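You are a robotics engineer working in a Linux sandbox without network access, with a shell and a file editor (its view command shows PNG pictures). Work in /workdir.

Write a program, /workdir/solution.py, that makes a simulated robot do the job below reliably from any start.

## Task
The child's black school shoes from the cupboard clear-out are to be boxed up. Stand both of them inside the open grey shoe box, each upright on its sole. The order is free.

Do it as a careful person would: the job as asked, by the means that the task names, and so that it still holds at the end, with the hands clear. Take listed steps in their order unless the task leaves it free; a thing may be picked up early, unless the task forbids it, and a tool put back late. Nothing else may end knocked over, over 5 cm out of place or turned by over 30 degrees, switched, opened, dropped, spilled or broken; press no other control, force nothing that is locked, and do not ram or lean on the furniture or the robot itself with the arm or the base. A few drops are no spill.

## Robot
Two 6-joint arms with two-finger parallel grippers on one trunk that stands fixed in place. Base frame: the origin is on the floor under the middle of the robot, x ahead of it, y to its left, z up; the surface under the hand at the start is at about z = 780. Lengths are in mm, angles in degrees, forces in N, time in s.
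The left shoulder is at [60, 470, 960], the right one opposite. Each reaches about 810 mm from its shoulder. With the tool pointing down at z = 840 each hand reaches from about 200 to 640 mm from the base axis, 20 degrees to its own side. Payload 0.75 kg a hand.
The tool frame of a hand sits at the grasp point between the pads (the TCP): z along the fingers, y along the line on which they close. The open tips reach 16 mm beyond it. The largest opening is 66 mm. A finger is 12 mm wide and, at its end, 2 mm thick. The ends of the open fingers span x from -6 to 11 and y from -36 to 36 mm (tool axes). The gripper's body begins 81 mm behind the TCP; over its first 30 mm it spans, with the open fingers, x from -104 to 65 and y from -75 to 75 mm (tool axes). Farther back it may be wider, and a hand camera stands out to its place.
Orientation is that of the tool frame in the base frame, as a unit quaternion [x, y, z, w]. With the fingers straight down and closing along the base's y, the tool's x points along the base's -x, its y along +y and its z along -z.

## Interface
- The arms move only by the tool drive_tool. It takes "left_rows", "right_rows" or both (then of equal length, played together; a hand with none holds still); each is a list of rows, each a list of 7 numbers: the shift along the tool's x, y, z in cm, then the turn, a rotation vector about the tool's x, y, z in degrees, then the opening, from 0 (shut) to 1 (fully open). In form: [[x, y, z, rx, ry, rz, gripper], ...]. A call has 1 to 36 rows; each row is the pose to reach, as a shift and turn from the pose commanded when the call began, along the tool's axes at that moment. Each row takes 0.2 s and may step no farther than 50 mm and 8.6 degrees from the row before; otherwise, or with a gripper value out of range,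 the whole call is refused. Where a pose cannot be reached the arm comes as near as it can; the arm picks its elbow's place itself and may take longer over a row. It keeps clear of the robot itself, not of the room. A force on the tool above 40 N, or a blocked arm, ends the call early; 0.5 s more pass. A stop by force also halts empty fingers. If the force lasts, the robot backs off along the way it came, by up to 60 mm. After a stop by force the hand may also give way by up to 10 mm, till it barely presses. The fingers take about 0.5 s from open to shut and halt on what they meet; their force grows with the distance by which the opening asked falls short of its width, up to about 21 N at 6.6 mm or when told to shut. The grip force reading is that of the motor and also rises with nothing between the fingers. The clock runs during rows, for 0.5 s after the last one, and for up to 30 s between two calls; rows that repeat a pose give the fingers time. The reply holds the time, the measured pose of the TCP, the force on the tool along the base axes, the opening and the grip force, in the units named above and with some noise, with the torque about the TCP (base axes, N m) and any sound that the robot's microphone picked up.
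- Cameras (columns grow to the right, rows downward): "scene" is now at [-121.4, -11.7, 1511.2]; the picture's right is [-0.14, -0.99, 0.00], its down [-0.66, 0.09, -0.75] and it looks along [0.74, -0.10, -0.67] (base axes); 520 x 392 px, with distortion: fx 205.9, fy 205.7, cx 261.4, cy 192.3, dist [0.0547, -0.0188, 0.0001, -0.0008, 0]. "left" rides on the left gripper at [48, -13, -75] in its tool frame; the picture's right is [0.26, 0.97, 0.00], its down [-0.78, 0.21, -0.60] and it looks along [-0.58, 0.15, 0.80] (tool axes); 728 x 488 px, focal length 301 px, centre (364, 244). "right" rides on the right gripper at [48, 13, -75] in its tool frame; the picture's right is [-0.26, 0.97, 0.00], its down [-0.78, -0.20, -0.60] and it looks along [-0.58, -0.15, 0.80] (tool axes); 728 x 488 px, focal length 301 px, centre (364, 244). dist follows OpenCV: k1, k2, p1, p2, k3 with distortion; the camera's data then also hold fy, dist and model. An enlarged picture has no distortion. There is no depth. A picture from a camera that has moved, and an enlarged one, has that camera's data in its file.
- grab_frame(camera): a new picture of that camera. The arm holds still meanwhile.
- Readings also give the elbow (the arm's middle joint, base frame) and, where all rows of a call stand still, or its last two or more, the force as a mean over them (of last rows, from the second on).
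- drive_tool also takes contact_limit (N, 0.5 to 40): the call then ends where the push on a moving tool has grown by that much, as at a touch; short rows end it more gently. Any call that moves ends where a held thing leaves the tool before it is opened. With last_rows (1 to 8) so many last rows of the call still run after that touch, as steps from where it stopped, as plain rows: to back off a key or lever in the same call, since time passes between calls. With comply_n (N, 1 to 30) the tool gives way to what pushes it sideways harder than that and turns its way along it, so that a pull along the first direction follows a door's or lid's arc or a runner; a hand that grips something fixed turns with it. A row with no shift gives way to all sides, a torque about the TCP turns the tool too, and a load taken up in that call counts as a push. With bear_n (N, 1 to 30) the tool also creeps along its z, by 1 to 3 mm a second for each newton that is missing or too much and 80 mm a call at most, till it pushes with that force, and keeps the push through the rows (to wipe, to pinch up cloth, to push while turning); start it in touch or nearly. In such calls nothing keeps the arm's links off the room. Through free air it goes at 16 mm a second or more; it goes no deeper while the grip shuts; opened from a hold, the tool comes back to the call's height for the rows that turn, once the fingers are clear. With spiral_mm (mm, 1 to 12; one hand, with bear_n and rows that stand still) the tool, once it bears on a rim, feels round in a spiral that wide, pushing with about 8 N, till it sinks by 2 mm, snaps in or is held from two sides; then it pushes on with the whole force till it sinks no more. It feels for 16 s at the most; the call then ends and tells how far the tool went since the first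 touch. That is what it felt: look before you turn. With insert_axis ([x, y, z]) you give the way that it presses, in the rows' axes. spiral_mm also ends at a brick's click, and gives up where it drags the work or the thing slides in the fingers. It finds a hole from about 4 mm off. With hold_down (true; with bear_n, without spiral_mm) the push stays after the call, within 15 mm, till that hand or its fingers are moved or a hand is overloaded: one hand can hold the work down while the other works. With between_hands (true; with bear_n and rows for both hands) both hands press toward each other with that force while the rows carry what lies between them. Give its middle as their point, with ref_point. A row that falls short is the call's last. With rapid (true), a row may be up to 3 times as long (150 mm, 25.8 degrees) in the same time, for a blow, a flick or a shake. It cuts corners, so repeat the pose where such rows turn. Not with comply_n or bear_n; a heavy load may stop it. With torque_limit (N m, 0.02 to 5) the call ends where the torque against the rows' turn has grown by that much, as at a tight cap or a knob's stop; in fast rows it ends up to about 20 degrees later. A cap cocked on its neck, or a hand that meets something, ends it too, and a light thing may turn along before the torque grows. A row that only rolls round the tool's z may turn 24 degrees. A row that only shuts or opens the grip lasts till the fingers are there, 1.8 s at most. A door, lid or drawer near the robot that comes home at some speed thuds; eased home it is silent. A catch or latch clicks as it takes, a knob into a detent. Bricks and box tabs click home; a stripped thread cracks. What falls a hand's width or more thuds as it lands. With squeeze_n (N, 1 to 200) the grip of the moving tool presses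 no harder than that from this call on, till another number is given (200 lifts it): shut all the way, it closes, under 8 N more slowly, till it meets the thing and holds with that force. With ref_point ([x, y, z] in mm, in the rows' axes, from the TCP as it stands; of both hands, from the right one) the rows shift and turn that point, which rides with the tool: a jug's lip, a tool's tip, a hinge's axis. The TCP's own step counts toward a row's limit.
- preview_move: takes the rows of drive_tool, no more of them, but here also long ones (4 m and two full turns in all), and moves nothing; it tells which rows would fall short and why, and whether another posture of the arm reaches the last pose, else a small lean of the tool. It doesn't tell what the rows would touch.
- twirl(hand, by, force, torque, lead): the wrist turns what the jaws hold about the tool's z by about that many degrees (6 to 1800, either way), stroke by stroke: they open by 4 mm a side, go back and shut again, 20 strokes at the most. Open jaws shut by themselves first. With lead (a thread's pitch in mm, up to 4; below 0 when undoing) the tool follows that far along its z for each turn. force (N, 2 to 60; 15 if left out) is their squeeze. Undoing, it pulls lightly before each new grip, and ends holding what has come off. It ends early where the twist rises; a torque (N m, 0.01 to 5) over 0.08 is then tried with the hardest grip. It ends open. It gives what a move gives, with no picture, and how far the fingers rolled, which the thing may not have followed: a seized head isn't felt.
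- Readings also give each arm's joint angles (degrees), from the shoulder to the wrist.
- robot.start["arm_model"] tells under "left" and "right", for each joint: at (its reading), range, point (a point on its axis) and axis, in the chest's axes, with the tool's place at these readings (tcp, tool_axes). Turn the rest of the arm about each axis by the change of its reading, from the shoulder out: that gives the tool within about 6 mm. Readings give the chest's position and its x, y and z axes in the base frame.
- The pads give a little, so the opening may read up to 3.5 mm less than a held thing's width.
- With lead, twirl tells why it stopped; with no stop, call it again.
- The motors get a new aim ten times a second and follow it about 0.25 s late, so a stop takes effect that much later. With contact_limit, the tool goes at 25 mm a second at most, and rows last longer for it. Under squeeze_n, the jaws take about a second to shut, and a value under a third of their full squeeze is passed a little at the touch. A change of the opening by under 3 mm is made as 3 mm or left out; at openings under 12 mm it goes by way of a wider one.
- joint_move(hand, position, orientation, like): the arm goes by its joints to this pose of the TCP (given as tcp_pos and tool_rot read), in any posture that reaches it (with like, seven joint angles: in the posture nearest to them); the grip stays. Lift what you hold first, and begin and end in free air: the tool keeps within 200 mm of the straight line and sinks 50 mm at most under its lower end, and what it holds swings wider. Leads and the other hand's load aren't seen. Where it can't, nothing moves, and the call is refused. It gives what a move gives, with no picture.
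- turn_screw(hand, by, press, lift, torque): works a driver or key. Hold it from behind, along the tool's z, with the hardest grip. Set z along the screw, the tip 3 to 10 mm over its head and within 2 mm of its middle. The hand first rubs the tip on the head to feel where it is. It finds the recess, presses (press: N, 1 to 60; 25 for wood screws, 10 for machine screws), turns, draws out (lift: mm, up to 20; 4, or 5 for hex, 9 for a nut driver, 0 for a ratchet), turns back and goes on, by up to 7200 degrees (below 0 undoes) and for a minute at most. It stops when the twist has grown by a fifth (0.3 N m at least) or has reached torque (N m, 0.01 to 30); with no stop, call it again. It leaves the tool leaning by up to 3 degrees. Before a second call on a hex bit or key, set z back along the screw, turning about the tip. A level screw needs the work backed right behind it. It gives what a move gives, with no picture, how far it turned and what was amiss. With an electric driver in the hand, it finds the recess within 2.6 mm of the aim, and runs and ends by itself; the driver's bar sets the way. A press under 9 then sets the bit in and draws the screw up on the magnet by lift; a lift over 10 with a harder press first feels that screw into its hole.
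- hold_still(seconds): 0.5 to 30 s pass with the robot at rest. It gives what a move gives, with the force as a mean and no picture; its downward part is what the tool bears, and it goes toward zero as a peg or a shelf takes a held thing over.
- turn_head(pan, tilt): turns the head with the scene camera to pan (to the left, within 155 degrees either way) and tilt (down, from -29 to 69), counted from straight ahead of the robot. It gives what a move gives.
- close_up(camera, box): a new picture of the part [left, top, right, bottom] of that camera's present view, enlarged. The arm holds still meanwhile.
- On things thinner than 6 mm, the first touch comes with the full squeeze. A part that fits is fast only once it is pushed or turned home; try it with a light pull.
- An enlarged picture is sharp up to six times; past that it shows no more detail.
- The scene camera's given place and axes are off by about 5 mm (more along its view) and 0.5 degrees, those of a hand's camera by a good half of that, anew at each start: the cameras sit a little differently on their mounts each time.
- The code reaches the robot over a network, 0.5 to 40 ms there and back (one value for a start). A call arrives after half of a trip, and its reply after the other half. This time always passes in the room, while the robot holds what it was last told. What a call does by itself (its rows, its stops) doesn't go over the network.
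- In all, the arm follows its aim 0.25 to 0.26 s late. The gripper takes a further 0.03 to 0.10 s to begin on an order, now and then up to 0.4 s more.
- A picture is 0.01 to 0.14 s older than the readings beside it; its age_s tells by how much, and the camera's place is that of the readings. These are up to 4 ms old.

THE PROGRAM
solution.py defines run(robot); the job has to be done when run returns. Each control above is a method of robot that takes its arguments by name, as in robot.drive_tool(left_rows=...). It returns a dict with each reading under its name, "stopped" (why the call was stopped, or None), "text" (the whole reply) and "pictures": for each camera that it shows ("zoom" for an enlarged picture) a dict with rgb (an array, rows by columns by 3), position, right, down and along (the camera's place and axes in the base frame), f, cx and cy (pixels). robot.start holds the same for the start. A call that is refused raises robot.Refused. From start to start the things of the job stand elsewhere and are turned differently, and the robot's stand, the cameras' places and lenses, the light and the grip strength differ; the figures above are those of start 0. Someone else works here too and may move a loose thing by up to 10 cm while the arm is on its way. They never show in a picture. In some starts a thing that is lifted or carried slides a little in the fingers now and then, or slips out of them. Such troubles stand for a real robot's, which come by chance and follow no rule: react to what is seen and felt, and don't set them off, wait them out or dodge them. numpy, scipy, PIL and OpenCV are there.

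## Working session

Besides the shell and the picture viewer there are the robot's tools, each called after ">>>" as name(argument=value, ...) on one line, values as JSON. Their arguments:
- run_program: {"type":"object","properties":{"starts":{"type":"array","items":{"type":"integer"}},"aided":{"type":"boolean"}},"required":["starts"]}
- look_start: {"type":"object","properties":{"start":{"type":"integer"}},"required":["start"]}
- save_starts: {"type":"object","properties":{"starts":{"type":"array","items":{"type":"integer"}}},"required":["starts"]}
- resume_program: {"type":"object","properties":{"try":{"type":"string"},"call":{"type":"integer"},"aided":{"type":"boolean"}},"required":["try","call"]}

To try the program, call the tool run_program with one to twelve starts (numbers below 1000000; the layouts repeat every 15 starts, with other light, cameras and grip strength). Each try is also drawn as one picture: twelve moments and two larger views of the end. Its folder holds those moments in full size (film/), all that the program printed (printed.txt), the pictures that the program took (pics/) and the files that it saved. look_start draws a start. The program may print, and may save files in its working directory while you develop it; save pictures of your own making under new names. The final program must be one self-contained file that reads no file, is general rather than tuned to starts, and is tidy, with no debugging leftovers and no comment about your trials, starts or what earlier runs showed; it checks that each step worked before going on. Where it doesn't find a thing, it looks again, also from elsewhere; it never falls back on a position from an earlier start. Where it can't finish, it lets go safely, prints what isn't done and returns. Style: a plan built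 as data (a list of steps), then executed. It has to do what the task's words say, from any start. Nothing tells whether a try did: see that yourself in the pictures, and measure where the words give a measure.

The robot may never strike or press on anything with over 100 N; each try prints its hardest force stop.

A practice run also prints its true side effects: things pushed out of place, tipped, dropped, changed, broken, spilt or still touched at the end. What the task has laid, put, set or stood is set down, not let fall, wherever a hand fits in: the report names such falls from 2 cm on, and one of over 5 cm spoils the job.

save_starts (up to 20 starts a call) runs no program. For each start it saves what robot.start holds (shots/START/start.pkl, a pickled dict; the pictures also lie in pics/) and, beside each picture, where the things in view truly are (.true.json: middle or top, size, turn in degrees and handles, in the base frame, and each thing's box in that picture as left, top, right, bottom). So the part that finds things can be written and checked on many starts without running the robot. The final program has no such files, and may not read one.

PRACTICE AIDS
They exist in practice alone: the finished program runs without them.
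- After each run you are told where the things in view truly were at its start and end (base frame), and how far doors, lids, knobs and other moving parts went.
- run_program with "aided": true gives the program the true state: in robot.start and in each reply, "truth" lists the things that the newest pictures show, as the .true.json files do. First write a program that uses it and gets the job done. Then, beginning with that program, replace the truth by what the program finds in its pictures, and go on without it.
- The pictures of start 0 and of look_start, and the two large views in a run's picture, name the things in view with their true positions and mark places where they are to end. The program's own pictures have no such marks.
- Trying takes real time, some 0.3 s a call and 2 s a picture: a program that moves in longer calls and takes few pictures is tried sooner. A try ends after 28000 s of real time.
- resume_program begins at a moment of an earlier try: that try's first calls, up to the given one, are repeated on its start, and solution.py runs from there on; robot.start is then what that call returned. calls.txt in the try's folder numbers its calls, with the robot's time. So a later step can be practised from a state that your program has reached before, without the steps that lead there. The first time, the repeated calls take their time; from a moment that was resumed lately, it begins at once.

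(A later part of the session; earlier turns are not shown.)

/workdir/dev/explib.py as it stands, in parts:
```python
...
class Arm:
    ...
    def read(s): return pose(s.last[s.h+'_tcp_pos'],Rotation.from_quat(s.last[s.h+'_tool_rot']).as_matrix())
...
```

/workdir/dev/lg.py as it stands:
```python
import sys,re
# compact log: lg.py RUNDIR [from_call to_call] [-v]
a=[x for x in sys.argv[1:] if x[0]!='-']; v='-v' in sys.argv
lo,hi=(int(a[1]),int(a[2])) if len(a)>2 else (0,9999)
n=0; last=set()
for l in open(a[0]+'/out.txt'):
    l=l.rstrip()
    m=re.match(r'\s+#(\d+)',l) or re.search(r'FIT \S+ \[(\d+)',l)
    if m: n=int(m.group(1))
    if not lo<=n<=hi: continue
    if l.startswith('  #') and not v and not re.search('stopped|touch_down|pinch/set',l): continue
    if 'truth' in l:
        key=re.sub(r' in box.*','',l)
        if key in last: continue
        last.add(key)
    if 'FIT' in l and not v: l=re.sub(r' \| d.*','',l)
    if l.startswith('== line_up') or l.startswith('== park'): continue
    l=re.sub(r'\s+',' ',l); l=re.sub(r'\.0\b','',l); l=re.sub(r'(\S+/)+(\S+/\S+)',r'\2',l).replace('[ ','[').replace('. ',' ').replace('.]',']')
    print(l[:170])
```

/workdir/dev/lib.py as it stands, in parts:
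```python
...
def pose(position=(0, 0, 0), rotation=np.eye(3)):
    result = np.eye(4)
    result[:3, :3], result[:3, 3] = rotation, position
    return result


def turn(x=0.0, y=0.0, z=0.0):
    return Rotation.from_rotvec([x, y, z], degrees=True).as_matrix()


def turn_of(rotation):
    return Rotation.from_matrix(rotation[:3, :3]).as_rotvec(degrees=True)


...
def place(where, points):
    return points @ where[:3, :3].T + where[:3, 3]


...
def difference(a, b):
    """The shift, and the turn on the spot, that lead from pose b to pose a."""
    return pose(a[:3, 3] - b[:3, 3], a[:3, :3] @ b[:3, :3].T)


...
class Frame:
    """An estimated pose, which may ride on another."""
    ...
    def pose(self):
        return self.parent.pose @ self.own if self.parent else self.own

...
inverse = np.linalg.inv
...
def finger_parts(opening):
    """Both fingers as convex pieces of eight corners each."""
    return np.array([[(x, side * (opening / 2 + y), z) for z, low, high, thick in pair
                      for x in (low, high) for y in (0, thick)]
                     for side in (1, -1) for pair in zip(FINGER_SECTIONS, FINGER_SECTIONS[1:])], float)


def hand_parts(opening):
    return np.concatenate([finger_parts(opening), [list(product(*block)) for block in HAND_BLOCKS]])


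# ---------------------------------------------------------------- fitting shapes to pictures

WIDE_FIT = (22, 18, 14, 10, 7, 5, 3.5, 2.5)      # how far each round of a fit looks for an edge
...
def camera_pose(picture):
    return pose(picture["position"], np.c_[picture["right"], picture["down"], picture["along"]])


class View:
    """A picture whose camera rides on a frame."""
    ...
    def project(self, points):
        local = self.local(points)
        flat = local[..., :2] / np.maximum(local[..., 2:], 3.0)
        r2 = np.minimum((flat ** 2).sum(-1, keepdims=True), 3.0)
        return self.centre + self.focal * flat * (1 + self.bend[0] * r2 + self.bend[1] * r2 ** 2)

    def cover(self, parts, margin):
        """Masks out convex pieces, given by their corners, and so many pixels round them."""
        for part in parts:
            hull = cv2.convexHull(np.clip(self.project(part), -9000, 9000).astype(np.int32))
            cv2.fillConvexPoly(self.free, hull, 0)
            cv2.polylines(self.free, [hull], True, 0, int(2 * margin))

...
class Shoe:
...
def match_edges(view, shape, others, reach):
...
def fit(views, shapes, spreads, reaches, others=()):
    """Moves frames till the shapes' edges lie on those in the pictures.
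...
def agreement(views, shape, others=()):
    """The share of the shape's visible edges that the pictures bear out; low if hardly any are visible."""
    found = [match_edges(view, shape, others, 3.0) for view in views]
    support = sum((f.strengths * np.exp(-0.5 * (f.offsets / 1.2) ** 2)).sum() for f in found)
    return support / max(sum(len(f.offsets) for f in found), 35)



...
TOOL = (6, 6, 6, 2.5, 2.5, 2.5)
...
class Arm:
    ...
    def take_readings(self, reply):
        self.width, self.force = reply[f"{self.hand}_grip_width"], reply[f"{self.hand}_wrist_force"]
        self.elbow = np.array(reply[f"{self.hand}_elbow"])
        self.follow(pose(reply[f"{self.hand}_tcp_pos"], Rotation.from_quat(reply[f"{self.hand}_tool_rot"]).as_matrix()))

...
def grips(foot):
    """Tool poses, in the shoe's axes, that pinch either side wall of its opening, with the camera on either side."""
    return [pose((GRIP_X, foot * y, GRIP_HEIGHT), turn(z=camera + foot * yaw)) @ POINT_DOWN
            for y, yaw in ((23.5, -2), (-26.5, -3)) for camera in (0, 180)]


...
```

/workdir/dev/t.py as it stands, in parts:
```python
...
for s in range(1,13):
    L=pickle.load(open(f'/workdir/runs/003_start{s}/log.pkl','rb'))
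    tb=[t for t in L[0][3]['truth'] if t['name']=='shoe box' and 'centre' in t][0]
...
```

View /workdir/dev/a.png

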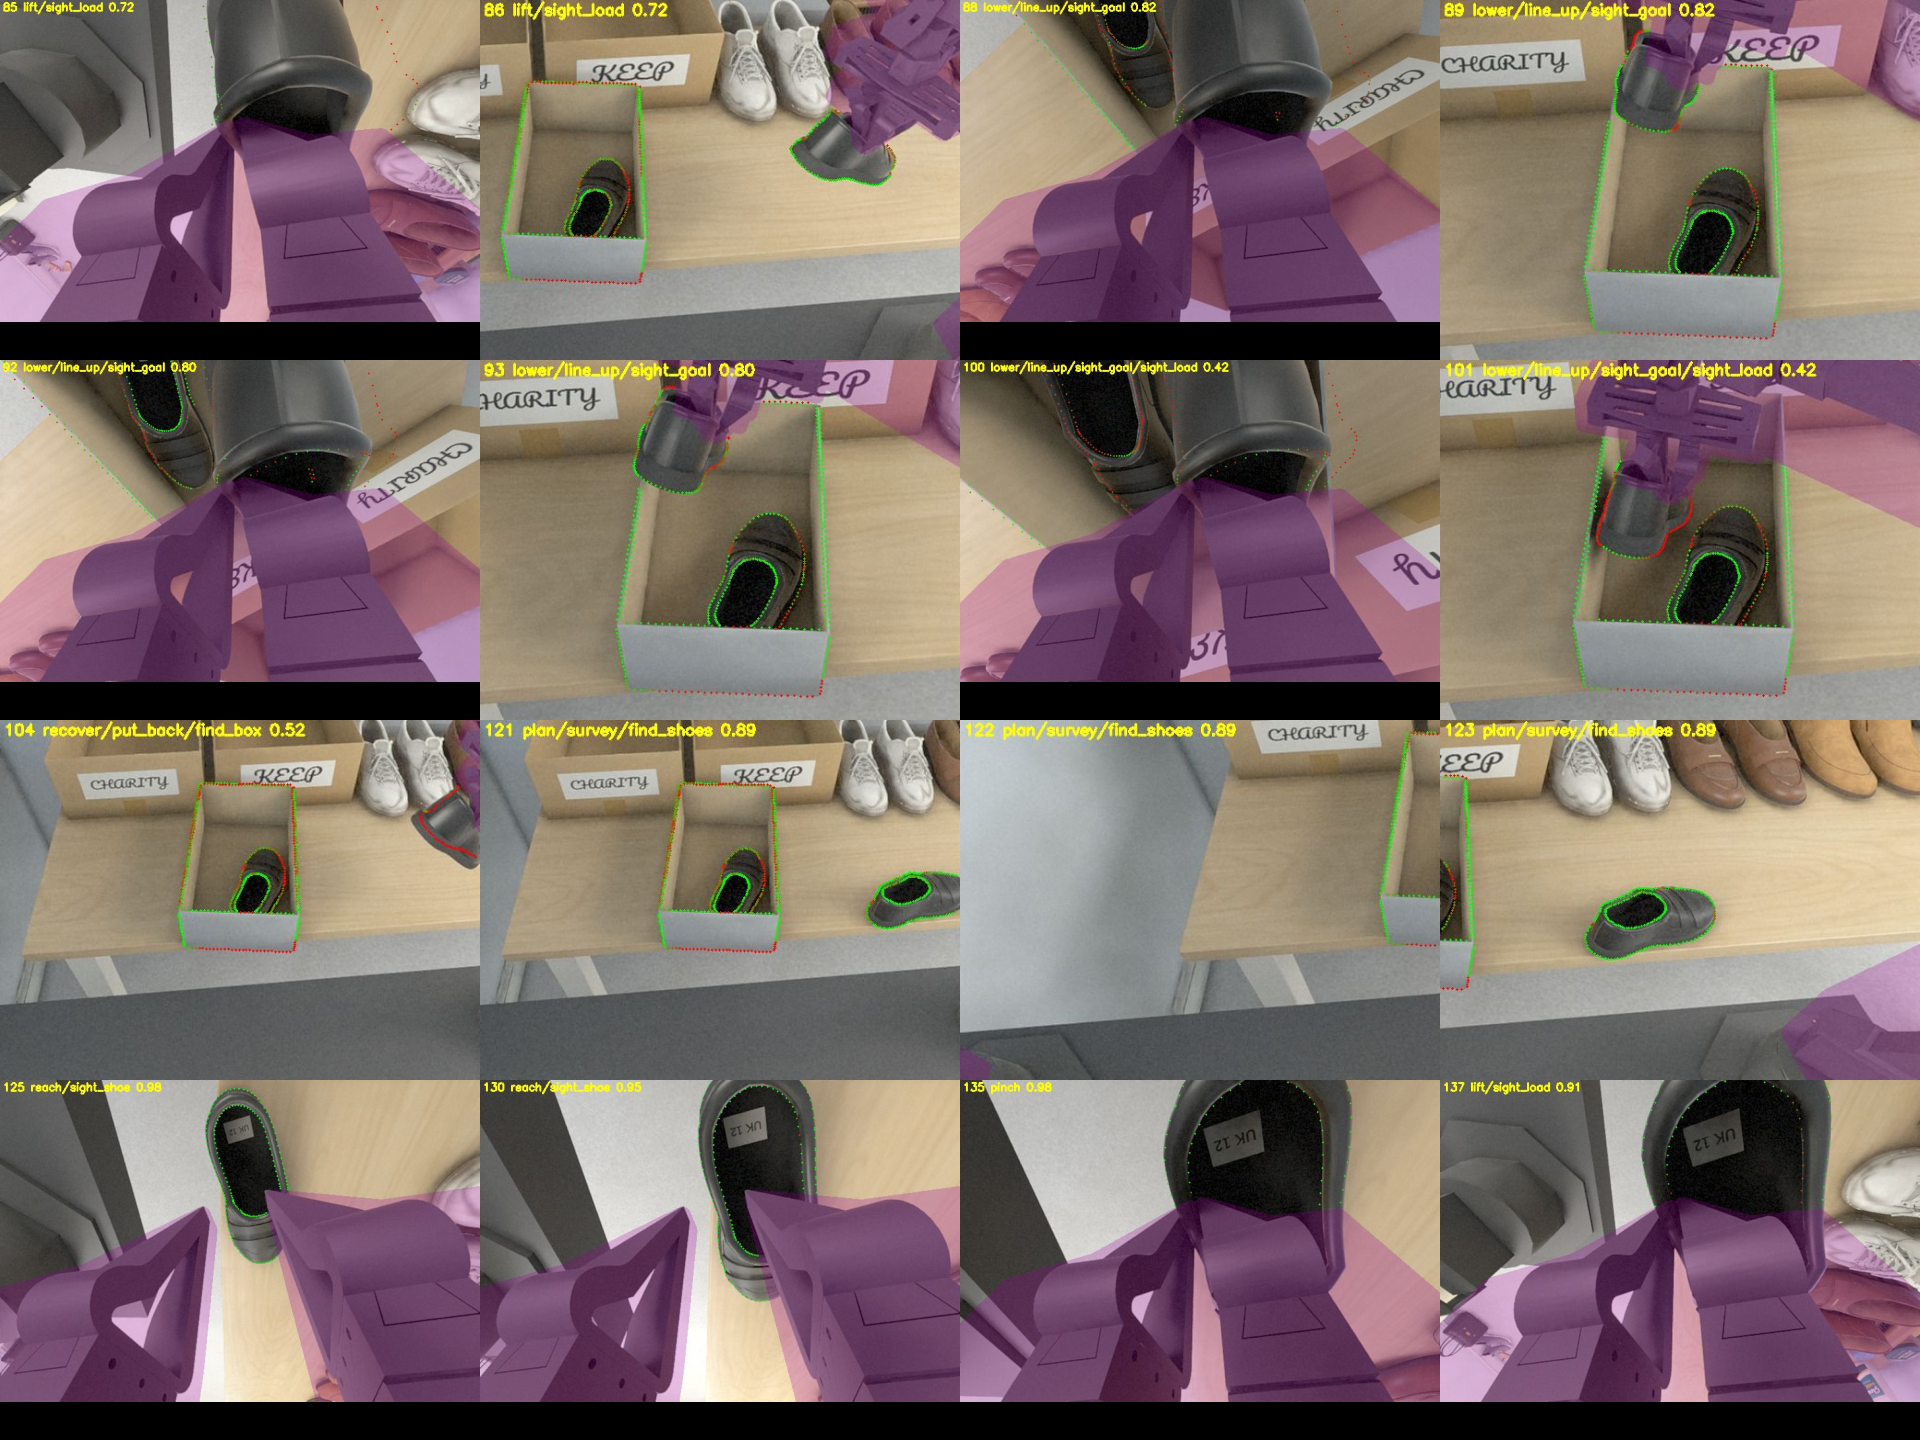

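```bash
cd /workdir/dev; ls ../runs/009_start3/pics | sed -n '40,60p'; cat viz.py; cat > off.py <<'EOF'
"""offline helpers: rebuild views of a run"""
import pickle, glob, json, sys
from lib import *
import lib
np.set_printoptions(suppress=True, precision=1)
class Run:
    def __init__(s, name):
        s.dir = glob.glob(f'/workdir/runs/{name}')[0]; s.log = pickle.load(open(s.dir + '/log.pkl', 'rb'))
        files = sorted(glob.glob(s.dir + '/pics/*.png'))
        s.files = {}
        for f in files:
            b = f.split('/')[-1][:-4]; s.files[(int(b.split('_')[0]), b.split('_')[1])] = f
    def picture(s, n):
        (cam, p), = s.log[n][3]['pictures'].items() if len(s.log[n][3]['pictures']) == 1 else [(None, None)]
        f = [f for (k, c), f in s.files.items() if k == n]
        return {**p, 'rgb': cv2.imread(f[0])[:, :, ::-1].copy()}
    def last(s, n, key):
        while key not in s.log[n][3]: n -= 1
        return s.log[n][3][key]
    def tool(s, n, hand):
        return pose(s.last(n, hand + '_tcp_pos'), Rotation.from_quat(s.last(n, hand + '_tool_rot')).as_matrix())
def draw(v, rgb, shapes, others=(), text=''):
    im = np.ascontiguousarray((255 * (rgb[:, :, ::-1] / 255.) ** .6).astype(np.uint8))
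    for sh in shapes:
        f = match_edges(v, sh, [*shapes, *others], 3.0)
        for p, g in zip(v.project(f.points), f.strengths * np.exp(-.5 * (f.offsets / 1.2) ** 2)):
            cv2.circle(im, tuple(np.round(p).astype(int)), 2, (0, int(255 * g), int(255 * (1 - g))), -1)
    cv2.putText(im, text, (4, 16), 0, .55, (0, 255, 255), 2)
    return im
def sheet(ims, cols=3, w=600):
    h = w * 3 // 4; out = np.zeros((-(-len(ims) // cols) * h, cols * w, 3), np.uint8)
    for k, i in enumerate(ims):
        i = cv2.resize(i, (w, min(h, round(i.shape[0] * w / i.shape[1]))), interpolation=cv2.INTER_AREA); out[k // cols * h:k // cols * h + i.shape[0], k % cols * w:k % cols * w + w] = i
    cv2.imwrite('/workdir/dev/a.png', out)
def P(M): return f'{M[:3,3]} rot {turn_of(M)}'
EOF
head -100 ../runs/009_start3/calls.txt | tail -18 | cut -c1-120
```

```text
058_zoom.png
064_right.json
064_right.png
071_right.json
071_right.png
076_right.json
076_right.png
081_zoom.json
081_zoom.png
082_zoom.json
082_zoom.png
084_zoom.json
084_zoom.png
087_right.json
087_right.png
092_right.json
092_right.png
098_right.json
098_right.png
101_right.json
101_right.png
from lib import *
def gm(im,g=0.6): return (255*(im/255.)**g).astype(np.uint8)
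def draw(pic,v,shapes,others=(),base=None,scale=1):
    im=np.ascontiguousarray(gm(pic['rgb'][:,:,::-1])) if base is None else base.copy()
    im[v.free==0]=im[v.free==0]//2+np.array([40,0,40],np.uint8)
    if scale!=1: im=cv2.resize(im,None,fx=scale,fy=scale,interpolation=cv2.INTER_CUBIC)
    for sh in shapes:
        f=match_edges(v,sh,[*shapes,*others],3.0)
        good=f.strengths*np.exp(-.5*(f.offsets/1.2)**2)
        for p,g in zip(v.project(f.points),good):
            cv2.circle(im,tuple(np.round((p+.5)*scale-.5).astype(int)),1,(0,int(255*g),int(255*(1-g))),-1)
    return im
def sheet(ims,cols,name='a.png'):
    h=max(i.shape[0] for i in ims); w=max(i.shape[1] for i in ims)
    rows=-(-len(ims)//cols); out=np.zeros((rows*h,cols*w,3),np.uint8)
    for k,i in enumerate(ims): out[k//cols*h:k//cols*h+i.shape[0],k%cols*w:k%cols*w+i.shape[1]]=i
    cv2.imwrite('/workdir/dev/'+name,out)
83 101.7 s grab_frame
84 104.2 s drive_tool
85 104.2 s grab_frame
86 104.3 s close_up
87 107.7 s drive_tool
88 107.7 s grab_frame
89 107.8 s close_up
90 110.6 s drive_tool
91 111.3 s drive_tool
92 111.3 s grab_frame
93 111.4 s close_up
94 115.0 s drive_tool
95 116.2 s drive_tool
96 117.3 s drive_tool
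97 118.5 s drive_tool
98 119.6 s drive_tool
99 120.7 s drive_tool
100 120.8 s grab_frame
```

```bash
cd /workdir/dev; python3 - <<'EOF'
from off import *
r=Run('009_start3')
print([(i,list(l[3]['pictures'])) for i,l in enumerate(r.log) if l[3]['pictures']][:30])
print(sorted(r.files)[:32], len(r.files), sum(len(l[3]['pictures']) for l in r.log))
EOF
cat ../runs/009_start3/pics/064_right.json | head -c 600
```

```text
[(0, ['scene', 'right', 'left']), (4, ['scene']), (5, ['zoom']), (6, ['zoom']), (7, ['zoom']), (9, ['left']), (15, ['left']), (20, ['left']), (22, ['left']), (23, ['zoom']), (25, ['left']), (26, ['zoom']), (32, ['left']), (33, ['zoom']), (38, ['left']), (39, ['zoom']), (49, ['left']), (50, ['zoom']), (54, ['right']), (60, ['right']), (65, ['right']), (69, ['zoom']), (70, ['zoom']), (71, ['zoom']), (73, ['right']), (78, ['right']), (83, ['right']), (85, ['right']), (86, ['zoom']), (88, ['right'])]
[(0, 'left'), (0, 'right'), (0, 'scene'), (5, 'scene'), (6, 'zoom'), (7, 'zoom'), (8, 'zoom'), (11, 'left'), (18, 'left'), (23, 'left'), (26, 'left'), (27, 'zoom'), (29, 'left'), (30, 'zoom'), (37, 'left'), (38, 'zoom'), (44, 'left'), (45, 'zoom'), (57, 'left'), (58, 'zoom'), (64, 'right'), (71, 'right'), (76, 'right'), (81, 'zoom'), (82, 'zoom'), (84, 'zoom'), (87, 'right'), (92, 'right'), (98, 'right'), (101, 'right'), (102, 'zoom'), (104, 'right')] 72 72
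{"position": [344.3, -523.6, 1018.8], "right": [-0.9996, -0.0255, -0.0129], "down": [-0.0281, 0.7952, 0.6057], "along": [-0.0051, 0.6058, -0.7955], "f": 300.6, "cx": 364.0, "cy": 244.0, "age_s": 0.035}
```

```bash
cd /workdir/dev; python3 - <<'EOF'
import re
s=open('off.py').read()
a=s.index("        s.files = {}"); b=s.index("    def last")
s=s[:a]+'''        files = [f for f in files if not f.split('/')[-1].startswith('000')]
        s.files = dict(zip([i for i, l in enumerate(s.log) if i and l[3]['pictures']], files))
    def picture(s, n):
        (cam, p), = s.log[n][3]['pictures'].items()
        return {**p, 'rgb': cv2.imread(s.files[n])[:, :, ::-1].copy()}
'''+s[b:]
open('off.py','w').write(s)
EOF
cat > t1.py <<'EOF'
from off import *
r=Run('009_start3'); ims=[]
def case(n,hand,foot,grip,width=4.2):
    T=r.tool(n,hand); tool=Frame(T); ph,ps=r.picture(n),r.picture(n+1)
    vh=View(ph,tool,T); vh.cover(place(T,finger_parts(width)),7)
    cam=Frame(camera_pose(ps)); vs=View(ps,cam,cam.own); vs.cover(place(T,hand_parts(width)),6)
    pinch=Frame(np.eye(4),tool); shoe=Shoe(Frame(inverse(grip),pinch),foot)
    sg=np.sign(shoe.frame.own[1,1]); best=(0,)
    for a,dz,dx in product((20,30,40),(0,8,16),(-8,0,8)):
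        tool.own=T; pinch.own=pose((dx,0,dz),turn(y=sg*a))
        fit([vh,vs],[shoe],{pinch:(8,4,8,6,12,6),tool:TOOL},WIDE_FIT)
        sc=agreement([vh],shoe),agreement([vs],shoe)
        if sum(sc)>best[0]: best=(sum(sc),sc,pinch.own,tool.own,(a,dz,dx))
    pinch.own,tool.own=best[2:4]
    print(n,np.round(best[1],2),best[4],'pinch',P(pinch.own),'tool d',P(difference(tool.own,T)),'TCP in shoe',inverse(pinch.own@shoe.frame.own)[:3,3])
    ims.extend([draw(vh,ph['rgb'],[shoe]),draw(vs,ps['rgb'],[shoe])])
g=grips(-1)
case(85,'right',-1,g[0]); case(88,'right',-1,g[0]); case(189,'right',-1,g[1]); 
sheet(ims,4,480)
EOF
python3 t1.py
```

```text
85 [0.9 0.9] (40, 16, 8) pinch [ 0.9  0.5 19.7] rot [-6.4 31.8 -4.2] tool d [-2.6 -0.1 -5.5] rot [-0.   0.7  1.9] TCP in shoe [-54.5 -21.9  67.1]
88 [0.6 0.7] (40, 8, 8) pinch [ 1.4  0.2 19.3] rot [-4.3 36.6 -5.4] tool d [-6.7 -1.4 -3.1] rot [ 0.8 -1.6  2.2] TCP in shoe [-55.3 -22.2  66.3]
189 [0.8 0.8] (20, 16, 0) pinch [ 4.3 -1.9 14.8] rot [  6.7 -30.6  -3. ] tool d [-5.1 -1.9 -7.1] rot [2.1 1.4 2.6] TCP in shoe [-56.4 -23.9  60.6]
```

View /workdir/dev/a.png

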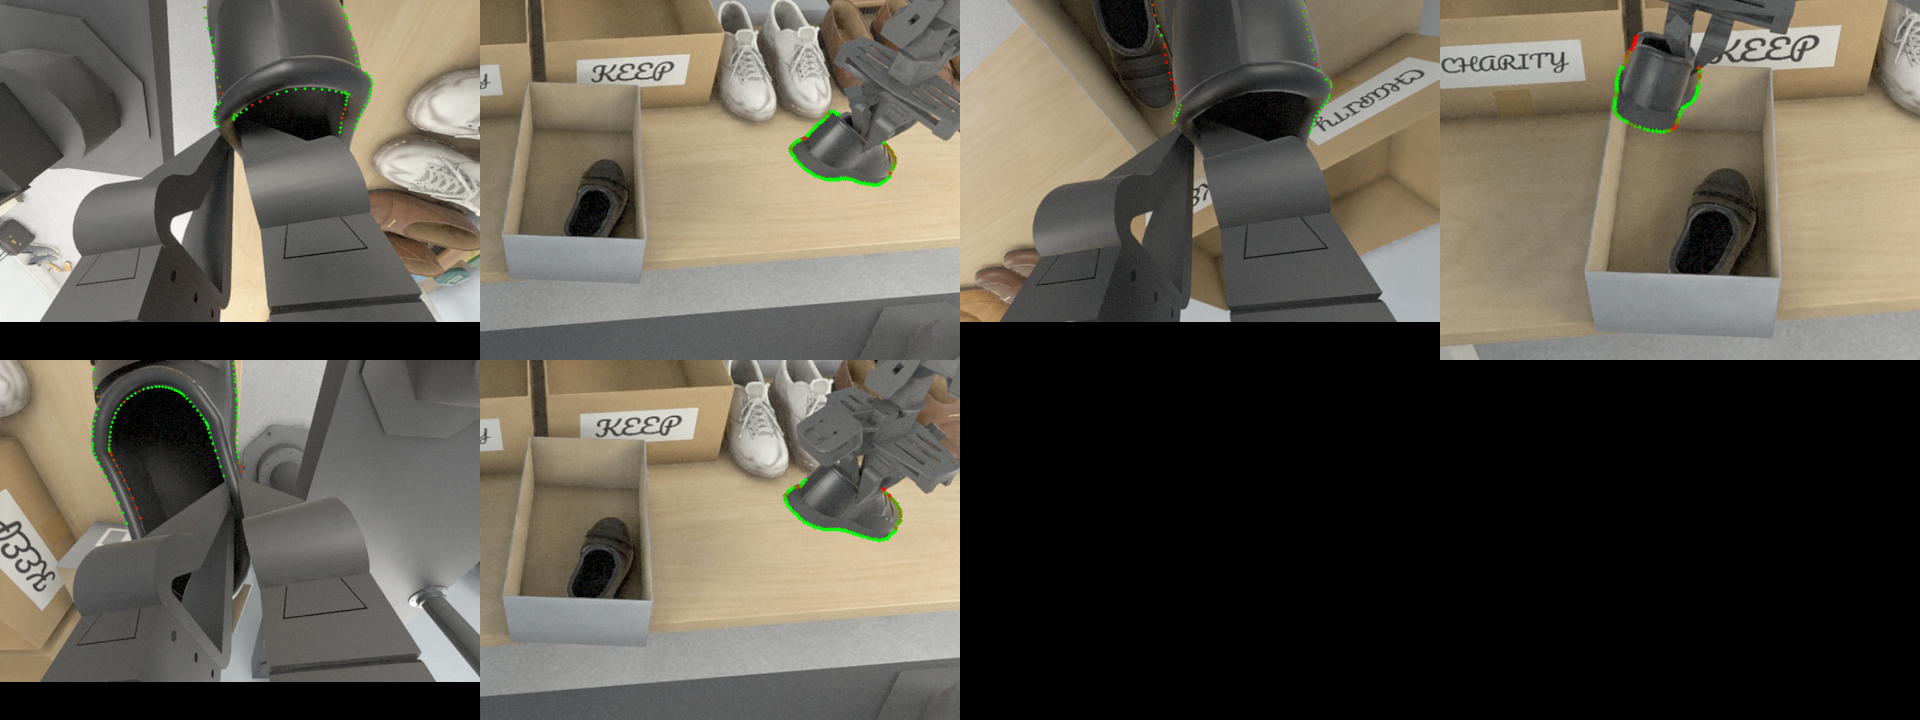

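```bash
cd /workdir/dev; python3 - <<'EOF'
import pickle,cv2
from off import sheet
ims=[]
for run,ks in (('009_start3',(147,148,154,155,213,214,217)),('009_start14',(102,103,115)),('009_start1',(93,94))):
    d=pickle.load(open(f'../runs/{run}/drawn.pkl','rb'))
    ims+=[cv2.imdecode(d[k],1) for k in ks]
sheet(ims,4,480)
EOF
```

```text
(no output)
```

View /workdir/dev/a.png

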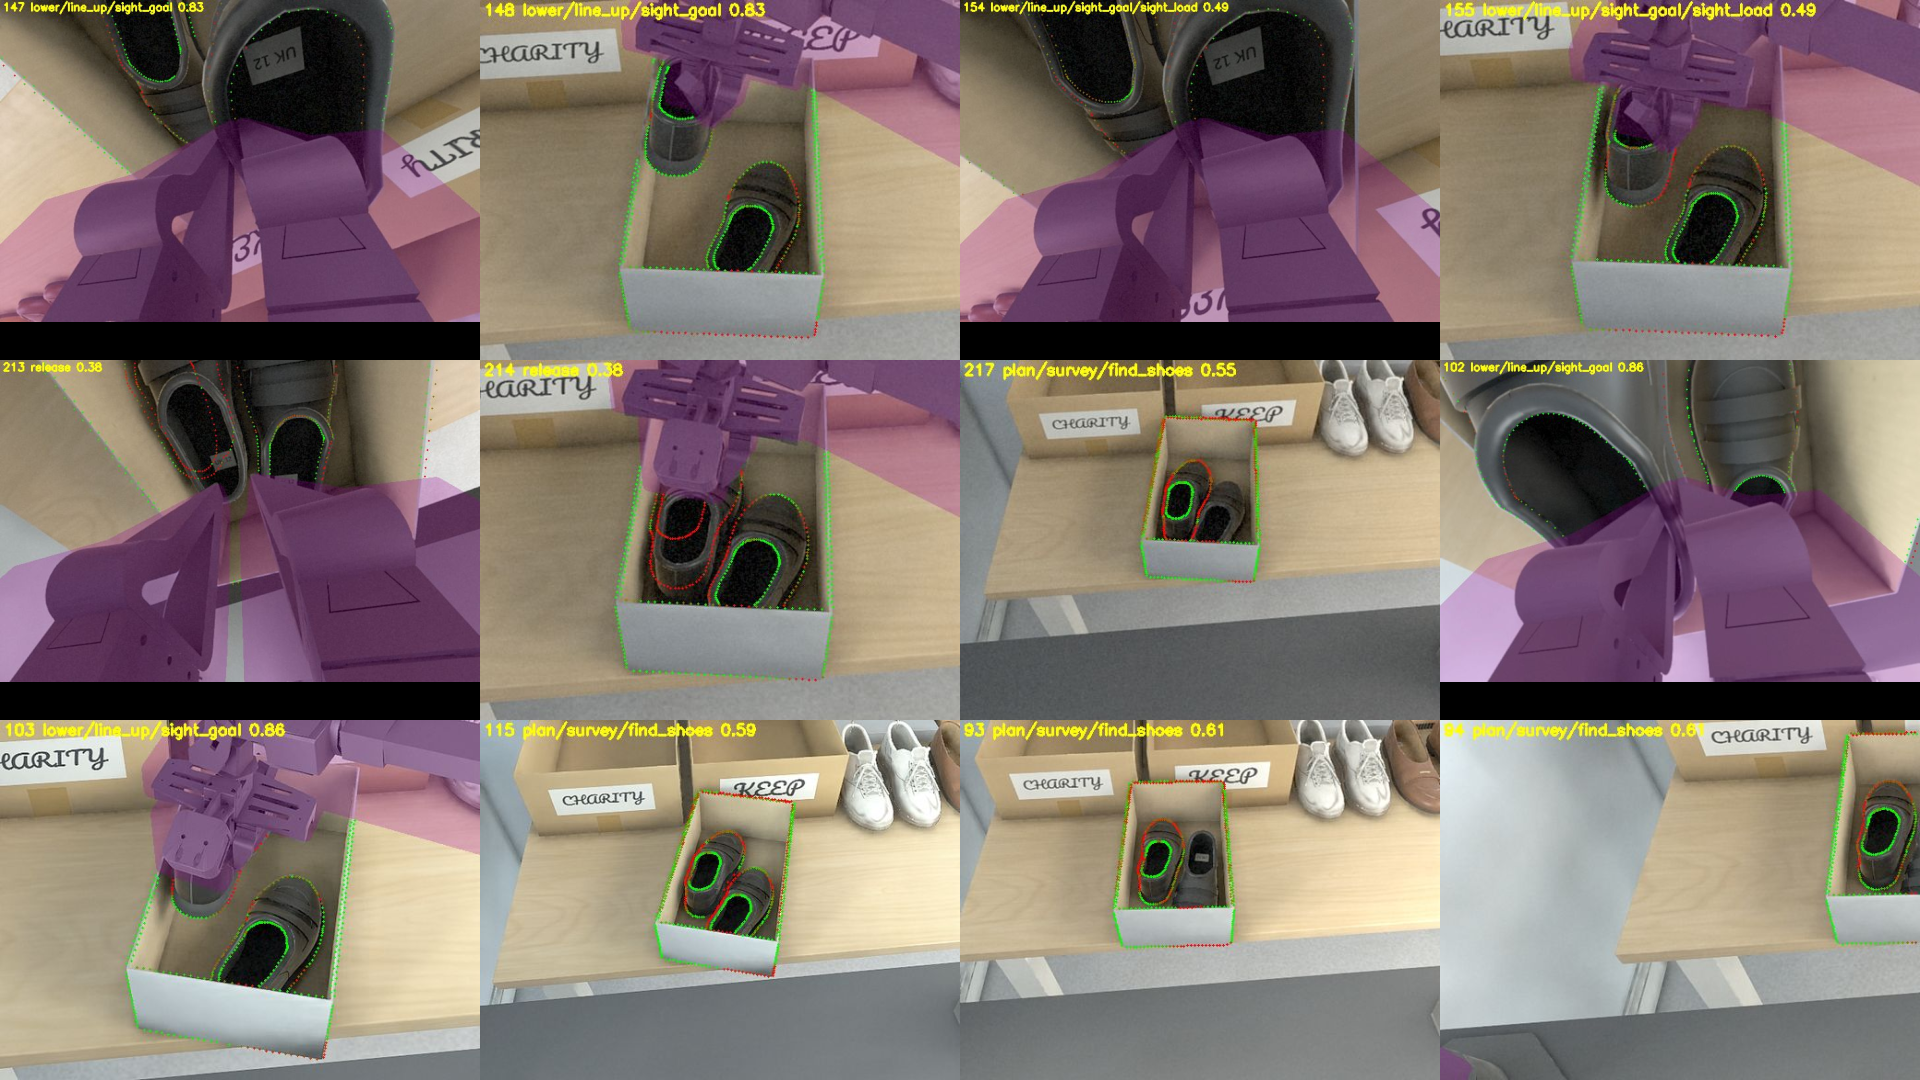

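```bash
cd /workdir/dev; python3 lg.py ../runs/009_start9 | grep -v "FIT" | cut -c1-150 | tail -62
```

```text
== carry left 1 [39.8 44.6 4 ] yaw -6.8 tilt 0
 belief 1 [364.7 78.1 981.2] yaw 67.5 tilt 8.5 in box [42.7 46.5 201.2] yaw -6.9 tilt 8.5
 truth [370, 70, 1008] 65 16 [944, 1072] in box [-44.5 -50.2] 170 ([407, 14], -105)
== lower left 1 [39.8 44.6 4 ] yaw -6.8 tilt 0
 belief 1 [362.2 69.9 975.8] yaw 66.3 tilt 15.5 in box [34.3 46.3 195.8] yaw -8 tilt 15.5
 truth [370, 70, 1008] 65 16 [943, 1072] in box [-44.5 -50.2] 170 ([407, 14], -105)
 belief 1 [361 66.9 936.3] yaw 67.4 tilt 12.5 in box [31.1 46.6 156.3] yaw -6.9 tilt 12.5
 truth [370, 65, 970] 67 13 [911, 1028] in box [-39.7 -48.9] 172 ([407, 14], -105)
 belief 1 [359.5 68.8 855.2] yaw 67 tilt 10 in box [32.5 49 75.2] yaw -7.2 tilt 10
 truth [371, 64, 887] 67 10 [834, 941] in box [-39 -47.7] 172 ([407, 14], -105)
 #74 t=89.6 move/drive left 8 [383.4 7.3 833.7] F [-4.3, 5, 0.7] w 3.1 33.4 8 stopped in row 8 (left hand): the force on the tool changed by as much a
 #75 t=90.3 move/drive left 1 [383.7 6.2 834.7] F [-11.1, 16.7, -1.2] w 3.1 32.7
 belief 1 [361.5 61.8 778.7] yaw 67.5 tilt 10.6 in box [26.3 45.1 -1.3] yaw -6.7 tilt 10.6
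 truth [373, 60, 820] 68 0 [785, 855] in box [-31.3 -45.6] 173 ([409, 18], -105)
== release left 1 [39.8 44.6 4 ] yaw -6.8 tilt 0
 belief 1 [366.5 73.1 784 ] yaw 69.2 tilt 0 in box [34.2 44.1 4 ] yaw -5 tilt 0
 truth [373, 60, 819] 68 0 [784, 854] in box [-31.3 -45.6] 173 ([409, 18], -105)
== reach right -1 [-45 26.5 50 ] yaw -177 tilt 0
 belief -1 [353.9 -385.1 780 ] yaw 153.1 tilt 0 in box [-410.2 -68.3 0 ] yaw 78.9 tilt 0
== pinch right -1 [-45 26.5 50 ] yaw -177 tilt 0
 #92 t=109.8 set_fingers/drive right 3 [387.6 -438.2 828.3] F [0.2, -1.2, 6.5] w 3.1 33.3
 belief -1 [354.9 -381.8 782 ] yaw 150.9 tilt 0.6 in box [-406.7 -68.4 2 ] yaw 76.7 tilt 0.6
 truth [363, -389, 816] 149 2 [779, 852] in box [0 0] 0 []
== lift right -1
 #94 t=112.9 move/drive right 9 [385.9 -438.4 1030.1] F [1.2, -0.1, 0.7] w 0 26.5 stopped in row 9 (right hand): the held thing left the tool; the com
!!!! SETBACK stopped in row 9 (right hand): the held thing left the tool; the commanded pose is now the measured one
 belief -1 [352.5 -381.6 984.5] yaw 150.6 tilt 2.1 in box [-407.2 -66 204.5] yaw 76.4 tilt 2.1
 truth [435, -452, 815] 155 0 [780, 850] in box [0 0] 0 []
== recover
== plan
 belief 1 [370.4 68.9 784 ] yaw 68 tilt 0 in box [31.8 43.6 4 ] yaw -6.3 tilt 0
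 belief -1 [427.3 -442.2 780 ] yaw 154.7 tilt 0 in box [-444.9 -149.4 0 ] yaw 80.4 tilt 0
== reach right -1 [-45 26.5 50 ] yaw 3 tilt 0
 belief -1 [427.9 -442.7 780 ] yaw 155.7 tilt 0 in box [-445.2 -150.1 0 ] yaw 81.4 tilt 0
== pinch right -1 [-45 26.5 50 ] yaw 3 tilt 0
 #112 t=136.2 set_fingers/drive right 3 [463.5 -496.7 827.6] F [0.1, -0.4, 6.6] w 3.1 33
 belief -1 [429.7 -441.5 779.6] yaw 155.2 tilt 0.3 in box [-443.6 -151.5 -0.4] yaw 80.9 tilt 0.3
 truth [437, -450, 815] 153 0 [780, 850] in box [0 0] 0 []
== lift right -1
 belief -1 [435.1 -442.7 971.8] yaw 153.5 tilt 4.3 in box [-443.2 -157.1 191.8] yaw 79.2 tilt 4.3
 truth [438, -449, 1009] 154 4 [967, 1050] in box [0 0] 0 []
== carry right -1 [-39.8 -39.4 4 ] yaw -1.8 tilt 0
 belief -1 [431.2 -30.5 994.4] yaw 72.4 tilt 6.3 in box [-47.5 -41.8 214.4] yaw -1.9 tilt 6.3
 truth [429, -36, 1025] 74 10 [971, 1080] in box [47 33.3] 179 ([409, 18], -105)
== lower right -1 [-39.8 -39.4 4 ] yaw -1.8 tilt 0
 belief -1 [423.6 -34.7 992.9] yaw 74.1 tilt 9.9 in box [-53.4 -36 212.9] yaw -0.3 tilt 9.9
 truth [429, -36, 1025] 74 10 [971, 1079] in box [47 33.3] 179 ([409, 18], -105)
 belief -1 [433.2 -35.5 920.5] yaw 75 tilt 13.3 in box [-51.6 -45.3 140.5] yaw 0.7 tilt 13.3
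 truth [439, -35, 954] 75 14 [894, 1013] in box [43.4 42.7] -180 ([409, 18], -105)
 belief -1 [429.6 -34.9 850.6] yaw 74.7 tilt 13.2 in box [-52.1 -41.8 70.6] yaw 0.4 tilt 13.2
 truth [437, -35, 883] 74 14 [823, 942] in box [43.9 40.8] 179 ([409, 18], -105)
 #136 t=161.5 move/drive right 9 [404.5 -71.3 828.7] F [-3.3, -4.2, -0.1] w 3.1 32.8 8 stopped in row 9 (right hand): the force on the tool changed by
 #137 t=162.3 move/drive right 1 [405.1 -70.8 828.6] F [-1, 0.5, 1.7] w 3.1 32.7
 belief -1 [434.7 -34.5 777.2] yaw 75.9 tilt 12.9 in box [-50.2 -46.6 -2.8] yaw 1.6 tilt 12.9
 truth [376, 67, 819] 69 0 [784, 854] in box [-31.3 -45.6] 174 ([412, 25], -105)
 truth [443, -35, 819] 75 1 [784, 855] in box [49.9 45.5] -180 ([412, 25], -105)
== release right -1 [-39.8 -41.4 4 ] yaw 1.2 tilt 0
 belief -1 [437.3 -25.6 784 ] yaw 75.2 tilt 0 in box [-48.8 -45.8 4 ] yaw 0.4 tilt 0
 truth [443, -35, 819] 75 0 [784, 854] in box [49.9 45.5] -180 ([412, 25], -105)
== plan
 belief 1 [375.3 75.9 784 ] yaw 68.3 tilt 0 in box [31.6 44.7 4 ] yaw -6.4 tilt 0
 belief -1 [442.9 -25.7 784 ] yaw 75.7 tilt 0 in box [-48.5 -47.4 4 ] yaw 1 tilt 0
```

```bash
cd /workdir/dev; python3 lg.py ../runs/009_start2 | grep -v "FIT\|belief" | cut -c1-130 | tail -52
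```

```text
== pinch left 1 [-45 23.5 50 ] yaw -2 tilt 0
 #19 t=28.9 set_fingers/drive left 3 [435.1 303.7 828.3] F [0.1, 1, 7.3] w 3.6 33.2
 truth [389, 275, 816] -119 2 [779, 853] in box [0 0] 0 []
== lift left 1
 truth [392, 283, 978] -118 26 [898, 1059] in box [0 0] 0 []
== carry left 1 [365 32.3 780 ] yaw 7.1 tilt 0
 truth [359, 34, 1008] 5 30 [922, 1094] in box [6.5 -185.2] 178 ([388, -149], -173)
== lower left 1 [365 32.3 780 ] yaw 7.1 tilt 0
 truth [359, 33, 1008] 5 30 [922, 1094] in box [6.6 -184.2] 178 ([388, -149], -173)
 truth [352, 30, 994] 7 27 [914, 1075] in box [13.9 -182.1] 180 ([388, -149], -173)
 truth [349, 33, 878] 6 28 [795, 960] in box [16.5 -185.4] 179 ([388, -149], -173)
 #43 t=57.3 move/drive left 8 [312 53.3 843.2] F [1.1, -1.3, 1.5] w 4.2 33.1 8 stopped in row 8 (left hand): the force on the tool
 #44 t=58 move/drive left 1 [313 50.4 842.9] F [7.2, -10.3, 5.1] w 4.5 33.4
 truth [366, 30, 816] 7 2 [779, 853] in box [0 -180.3] 180 ([388, -149], -173)
== release left 1 [365 32.3 780 ] yaw 7.1 tilt 0
 truth [366, 29, 815] 7 0 [780, 850] in box [0.1 -179.4] 180 ([388, -149], -173)
== reach right 1 [-45 -26.5 50 ] yaw -3 tilt 0
== pinch right 1 [-45 -26.5 50 ] yaw -3 tilt 0
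 #60 t=78 set_fingers/drive right 3 [328.2 -16.9 832.9] F [-4.9, -6.5, 5.6] w 3.4 33.4
 truth [365, 31, 815] 10 1 [780, 851] in box [0.9 -181.5] -177 ([388, -149], -173)
== lift right 1
 truth [364, 27, 1002] 11 5 [958, 1046] in box [2.4 -177.6] -176 ([388, -149], -173)
== carry right 1 [34.9 39.6 4 ] yaw -6.8 tilt 0
 truth [415, -107, 1030] 0 5 [986, 1074] in box [-31.9 -38.4] 173 ([388, -149], -173)
== lower right 1 [34.9 39.6 4 ] yaw -6.8 tilt 0
 truth [410, -106, 959] 0 6 [913, 1004] in box [-27.1 -40 ] 173 ([388, -149], -173)
 truth [410, -105, 896] 0 6 [850, 942] in box [-27.2 -41 ] 173 ([388, -149], -173)
 #84 t=102.2 move/drive right 9 [370.9 -143.7 835.2] F [1.3, 1.6, 1.3] w 3.4 32.9 8 stopped in row 9 (right hand): the force on th
 #85 t=102.9 move/drive right 1 [371 -143.7 835.3] F [-1.7, -2, 2.8] w 3.4 32.8
 truth [416, -105, 820] 0 2 [783, 857] in box [-29.1 -39.8] 173 ([392, -148], -173)
== release right 1 [34.9 39.6 4 ] yaw -6.8 tilt 0
 truth [416, -103, 819] 0 0 [784, 854] in box [-29.3 -41.7] 173 ([392, -148], -173)
== reach right -1 [-45 -23.5 50 ] yaw -178 tilt 0
== pinch right -1 [-45 -23.5 50 ] yaw -178 tilt 0
 #102 t=122.8 set_fingers/drive right 3 [372 -412.6 829.6] F [2, 1.6, 4.6] w 3.6 33.1
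 truth [344, -451, 817] -157 3 [779, 855] in box [84.6 294.9] 16 ([392, -148], -173)
== lift right -1
 truth [342, -449, 1020] -157 3 [981, 1058] in box [86.3 292.7] 16 ([392, -148], -173)
== carry right -1 [-36.5 -36.6 4 ] yaw 171.4 tilt 0
 truth [359, -185, 1025] 179 3 [986, 1065] in box [37.3 32.7] -8 ([392, -148], -173)
== lower right -1 [-36.5 -36.6 4 ] yaw 171.4 tilt 0
 truth [359, -184, 1025] 179 3 [986, 1065] in box [37.1 31.7] -8 ([392, -148], -173)
 truth [361, -187, 953] 179 4 [916, 991] in box [35.5 34.9] -8 ([392, -148], -173)
 truth [358, -188, 896] -179 4 [858, 935] in box [38.6 35.6] -6 ([392, -148], -173)
 #126 t=147.7 move/drive right 8 [404.9 -164.5 834.3] F [1.3, 0.2, 1.4] w 3.6 32.8 8 stopped in row 8 (right hand): the force on t
 #127 t=148.4 move/drive right 1 [407.4 -163.5 834.5] F [-9.9, -8.2, -1] w 3.6 32.9
 truth [417, -103, 819] 0 0 [784, 854] in box [-30.3 -41.6] 173 ([392, -148], -173)
 truth [362, -178, 821] 176 3 [784, 858] in box [33.4 26.1] -11 ([392, -148], -173)
== release right -1 [-36.5 -37.6 4 ] yaw 172.9 tilt 0
 truth [417, -99, 819] 0 0 [784, 854] in box [-29.4 -42.7] 173 ([393, -145], -173)
 truth [363, -177, 819] 176 0 [784, 854] in box [33.7 28.1] -11 ([393, -145], -173)
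== plan
```

```bash
cd /workdir/dev; python3 - <<'EOF'
from off import *
r=Run('009_start3'); print(r.log[66][3]['text']); print([k for k in r.log[66][3]])
r=Run('009_start9'); print(r.log[94][3]['text'][-400:])
EOF
grep -n "SETBACK" -B3 ../runs/009_start9/out.txt | grep "#" | cut -c1-170
```

```text
t: 81.8
left_tcp_pos: [235.7, 478.8, 1082.3]
left_tool_rot: [0.044, 0.999, 0.016, 0.022]
left_wrist_force: [-0.4, -0.3, 0.6]
left_torque: [-0.05, 0.16, -0.01]
left_grip_width: 17.7
left_finger_force: 0.0
left_joint angles: [-1.0, -36.4, 0.0, 117.8, -1.6, 95.9, -6.3]
left_elbow: [-70.0, 468.0, 1237.0]
right_tcp_pos: [349.5, -469.1, 1017.7]
right_tool_rot: [0.78, -0.625, 0.007, 0.037]
right_wrist_force: [4.2, -0.3, 2.6]
right_torque: [0.06, 0.4, 0.0]
right_grip_width: 0.0
right_finger_force: 25.6
right_joint angles: [2.8, -11.1, 0.0, 110.5, -3.8, 82.8, -99.2]
right_elbow: [61.1, -470.0, 1266.0]
right joints allow a turn about the tool's z of: [270.0, -70.0]
chest position: [0.1, -0.0, 960.1]
chest axes: [[1.0, 0.0, 0.0], [0.0, 1.0, 0.0], [0.0, 0.0, 1.0]]
head pan, tilt: [-5.1, 47.9]
stopped in row 9 (right hand): the held thing left the tool; the commanded pose is now the measured one
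['stopped', 'text', 't', 'left_tcp_pos', 'left_tool_rot', 'left_wrist_force', 'left_torque', 'left_grip_width', 'left_finger_force', 'left_joint angles', 'left_elbow', 'right_tcp_pos', 'right_tool_rot', 'right_wrist_force', 'right_torque', 'right_grip_width', 'right_finger_force', 'right_joint angles', 'right_elbow', "right joints allow a turn about the tool's z of", 'chest position', 'chest axes', 'head pan, tilt', 'stopped in row 9 (right hand)', 'truth', 'pictures']
: 26.5
right_joint angles: [6.9, -4.2, 0.0, 100.8, -2.3, 85.8, 28.7]
right_elbow: [97.0, -466.0, 1263.8]
right joints allow a turn about the tool's z of: [140.0, -200.0]
chest position: [0.2, 0.1, 960.2]
chest axes: [[1.0, 0.0, 0.0], [0.0, 1.0, 0.0], [0.0, 0.0, 1.0]]
head pan, tilt: [-4.9, 48.0]
stopped in row 9 (right hand): the held thing left the tool; the commanded pose is now the measured one
18-  #13 t=18.0 reach/descend/move/drive left 3 [295.8 299.  874.1] F [1.3, 0.0, 7.2] w 33.0 0.0  
19-  #14 t=18.7 reach/descend/move/drive left 1 [296.2 299.6 870.3] F [0.9, -2.9, 6.9] w 33.0 0.1  
62-  #33 t=43.1 lift/move/drive left 9 [326.7 245.9 994.6] F [1.1, -0.7, 0.3] w 0.0 26.1  stopped in row 8 (left hand): the held thing left the tool; the commanded p
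184-  #94 t=112.9 lift/move/drive right 9 [ 385.9 -438.4 1030.1] F [1.2, -0.1, 0.7] w 0.0 26.5  stopped in row 9 (right hand): the held thing left the tool; the commanded
```

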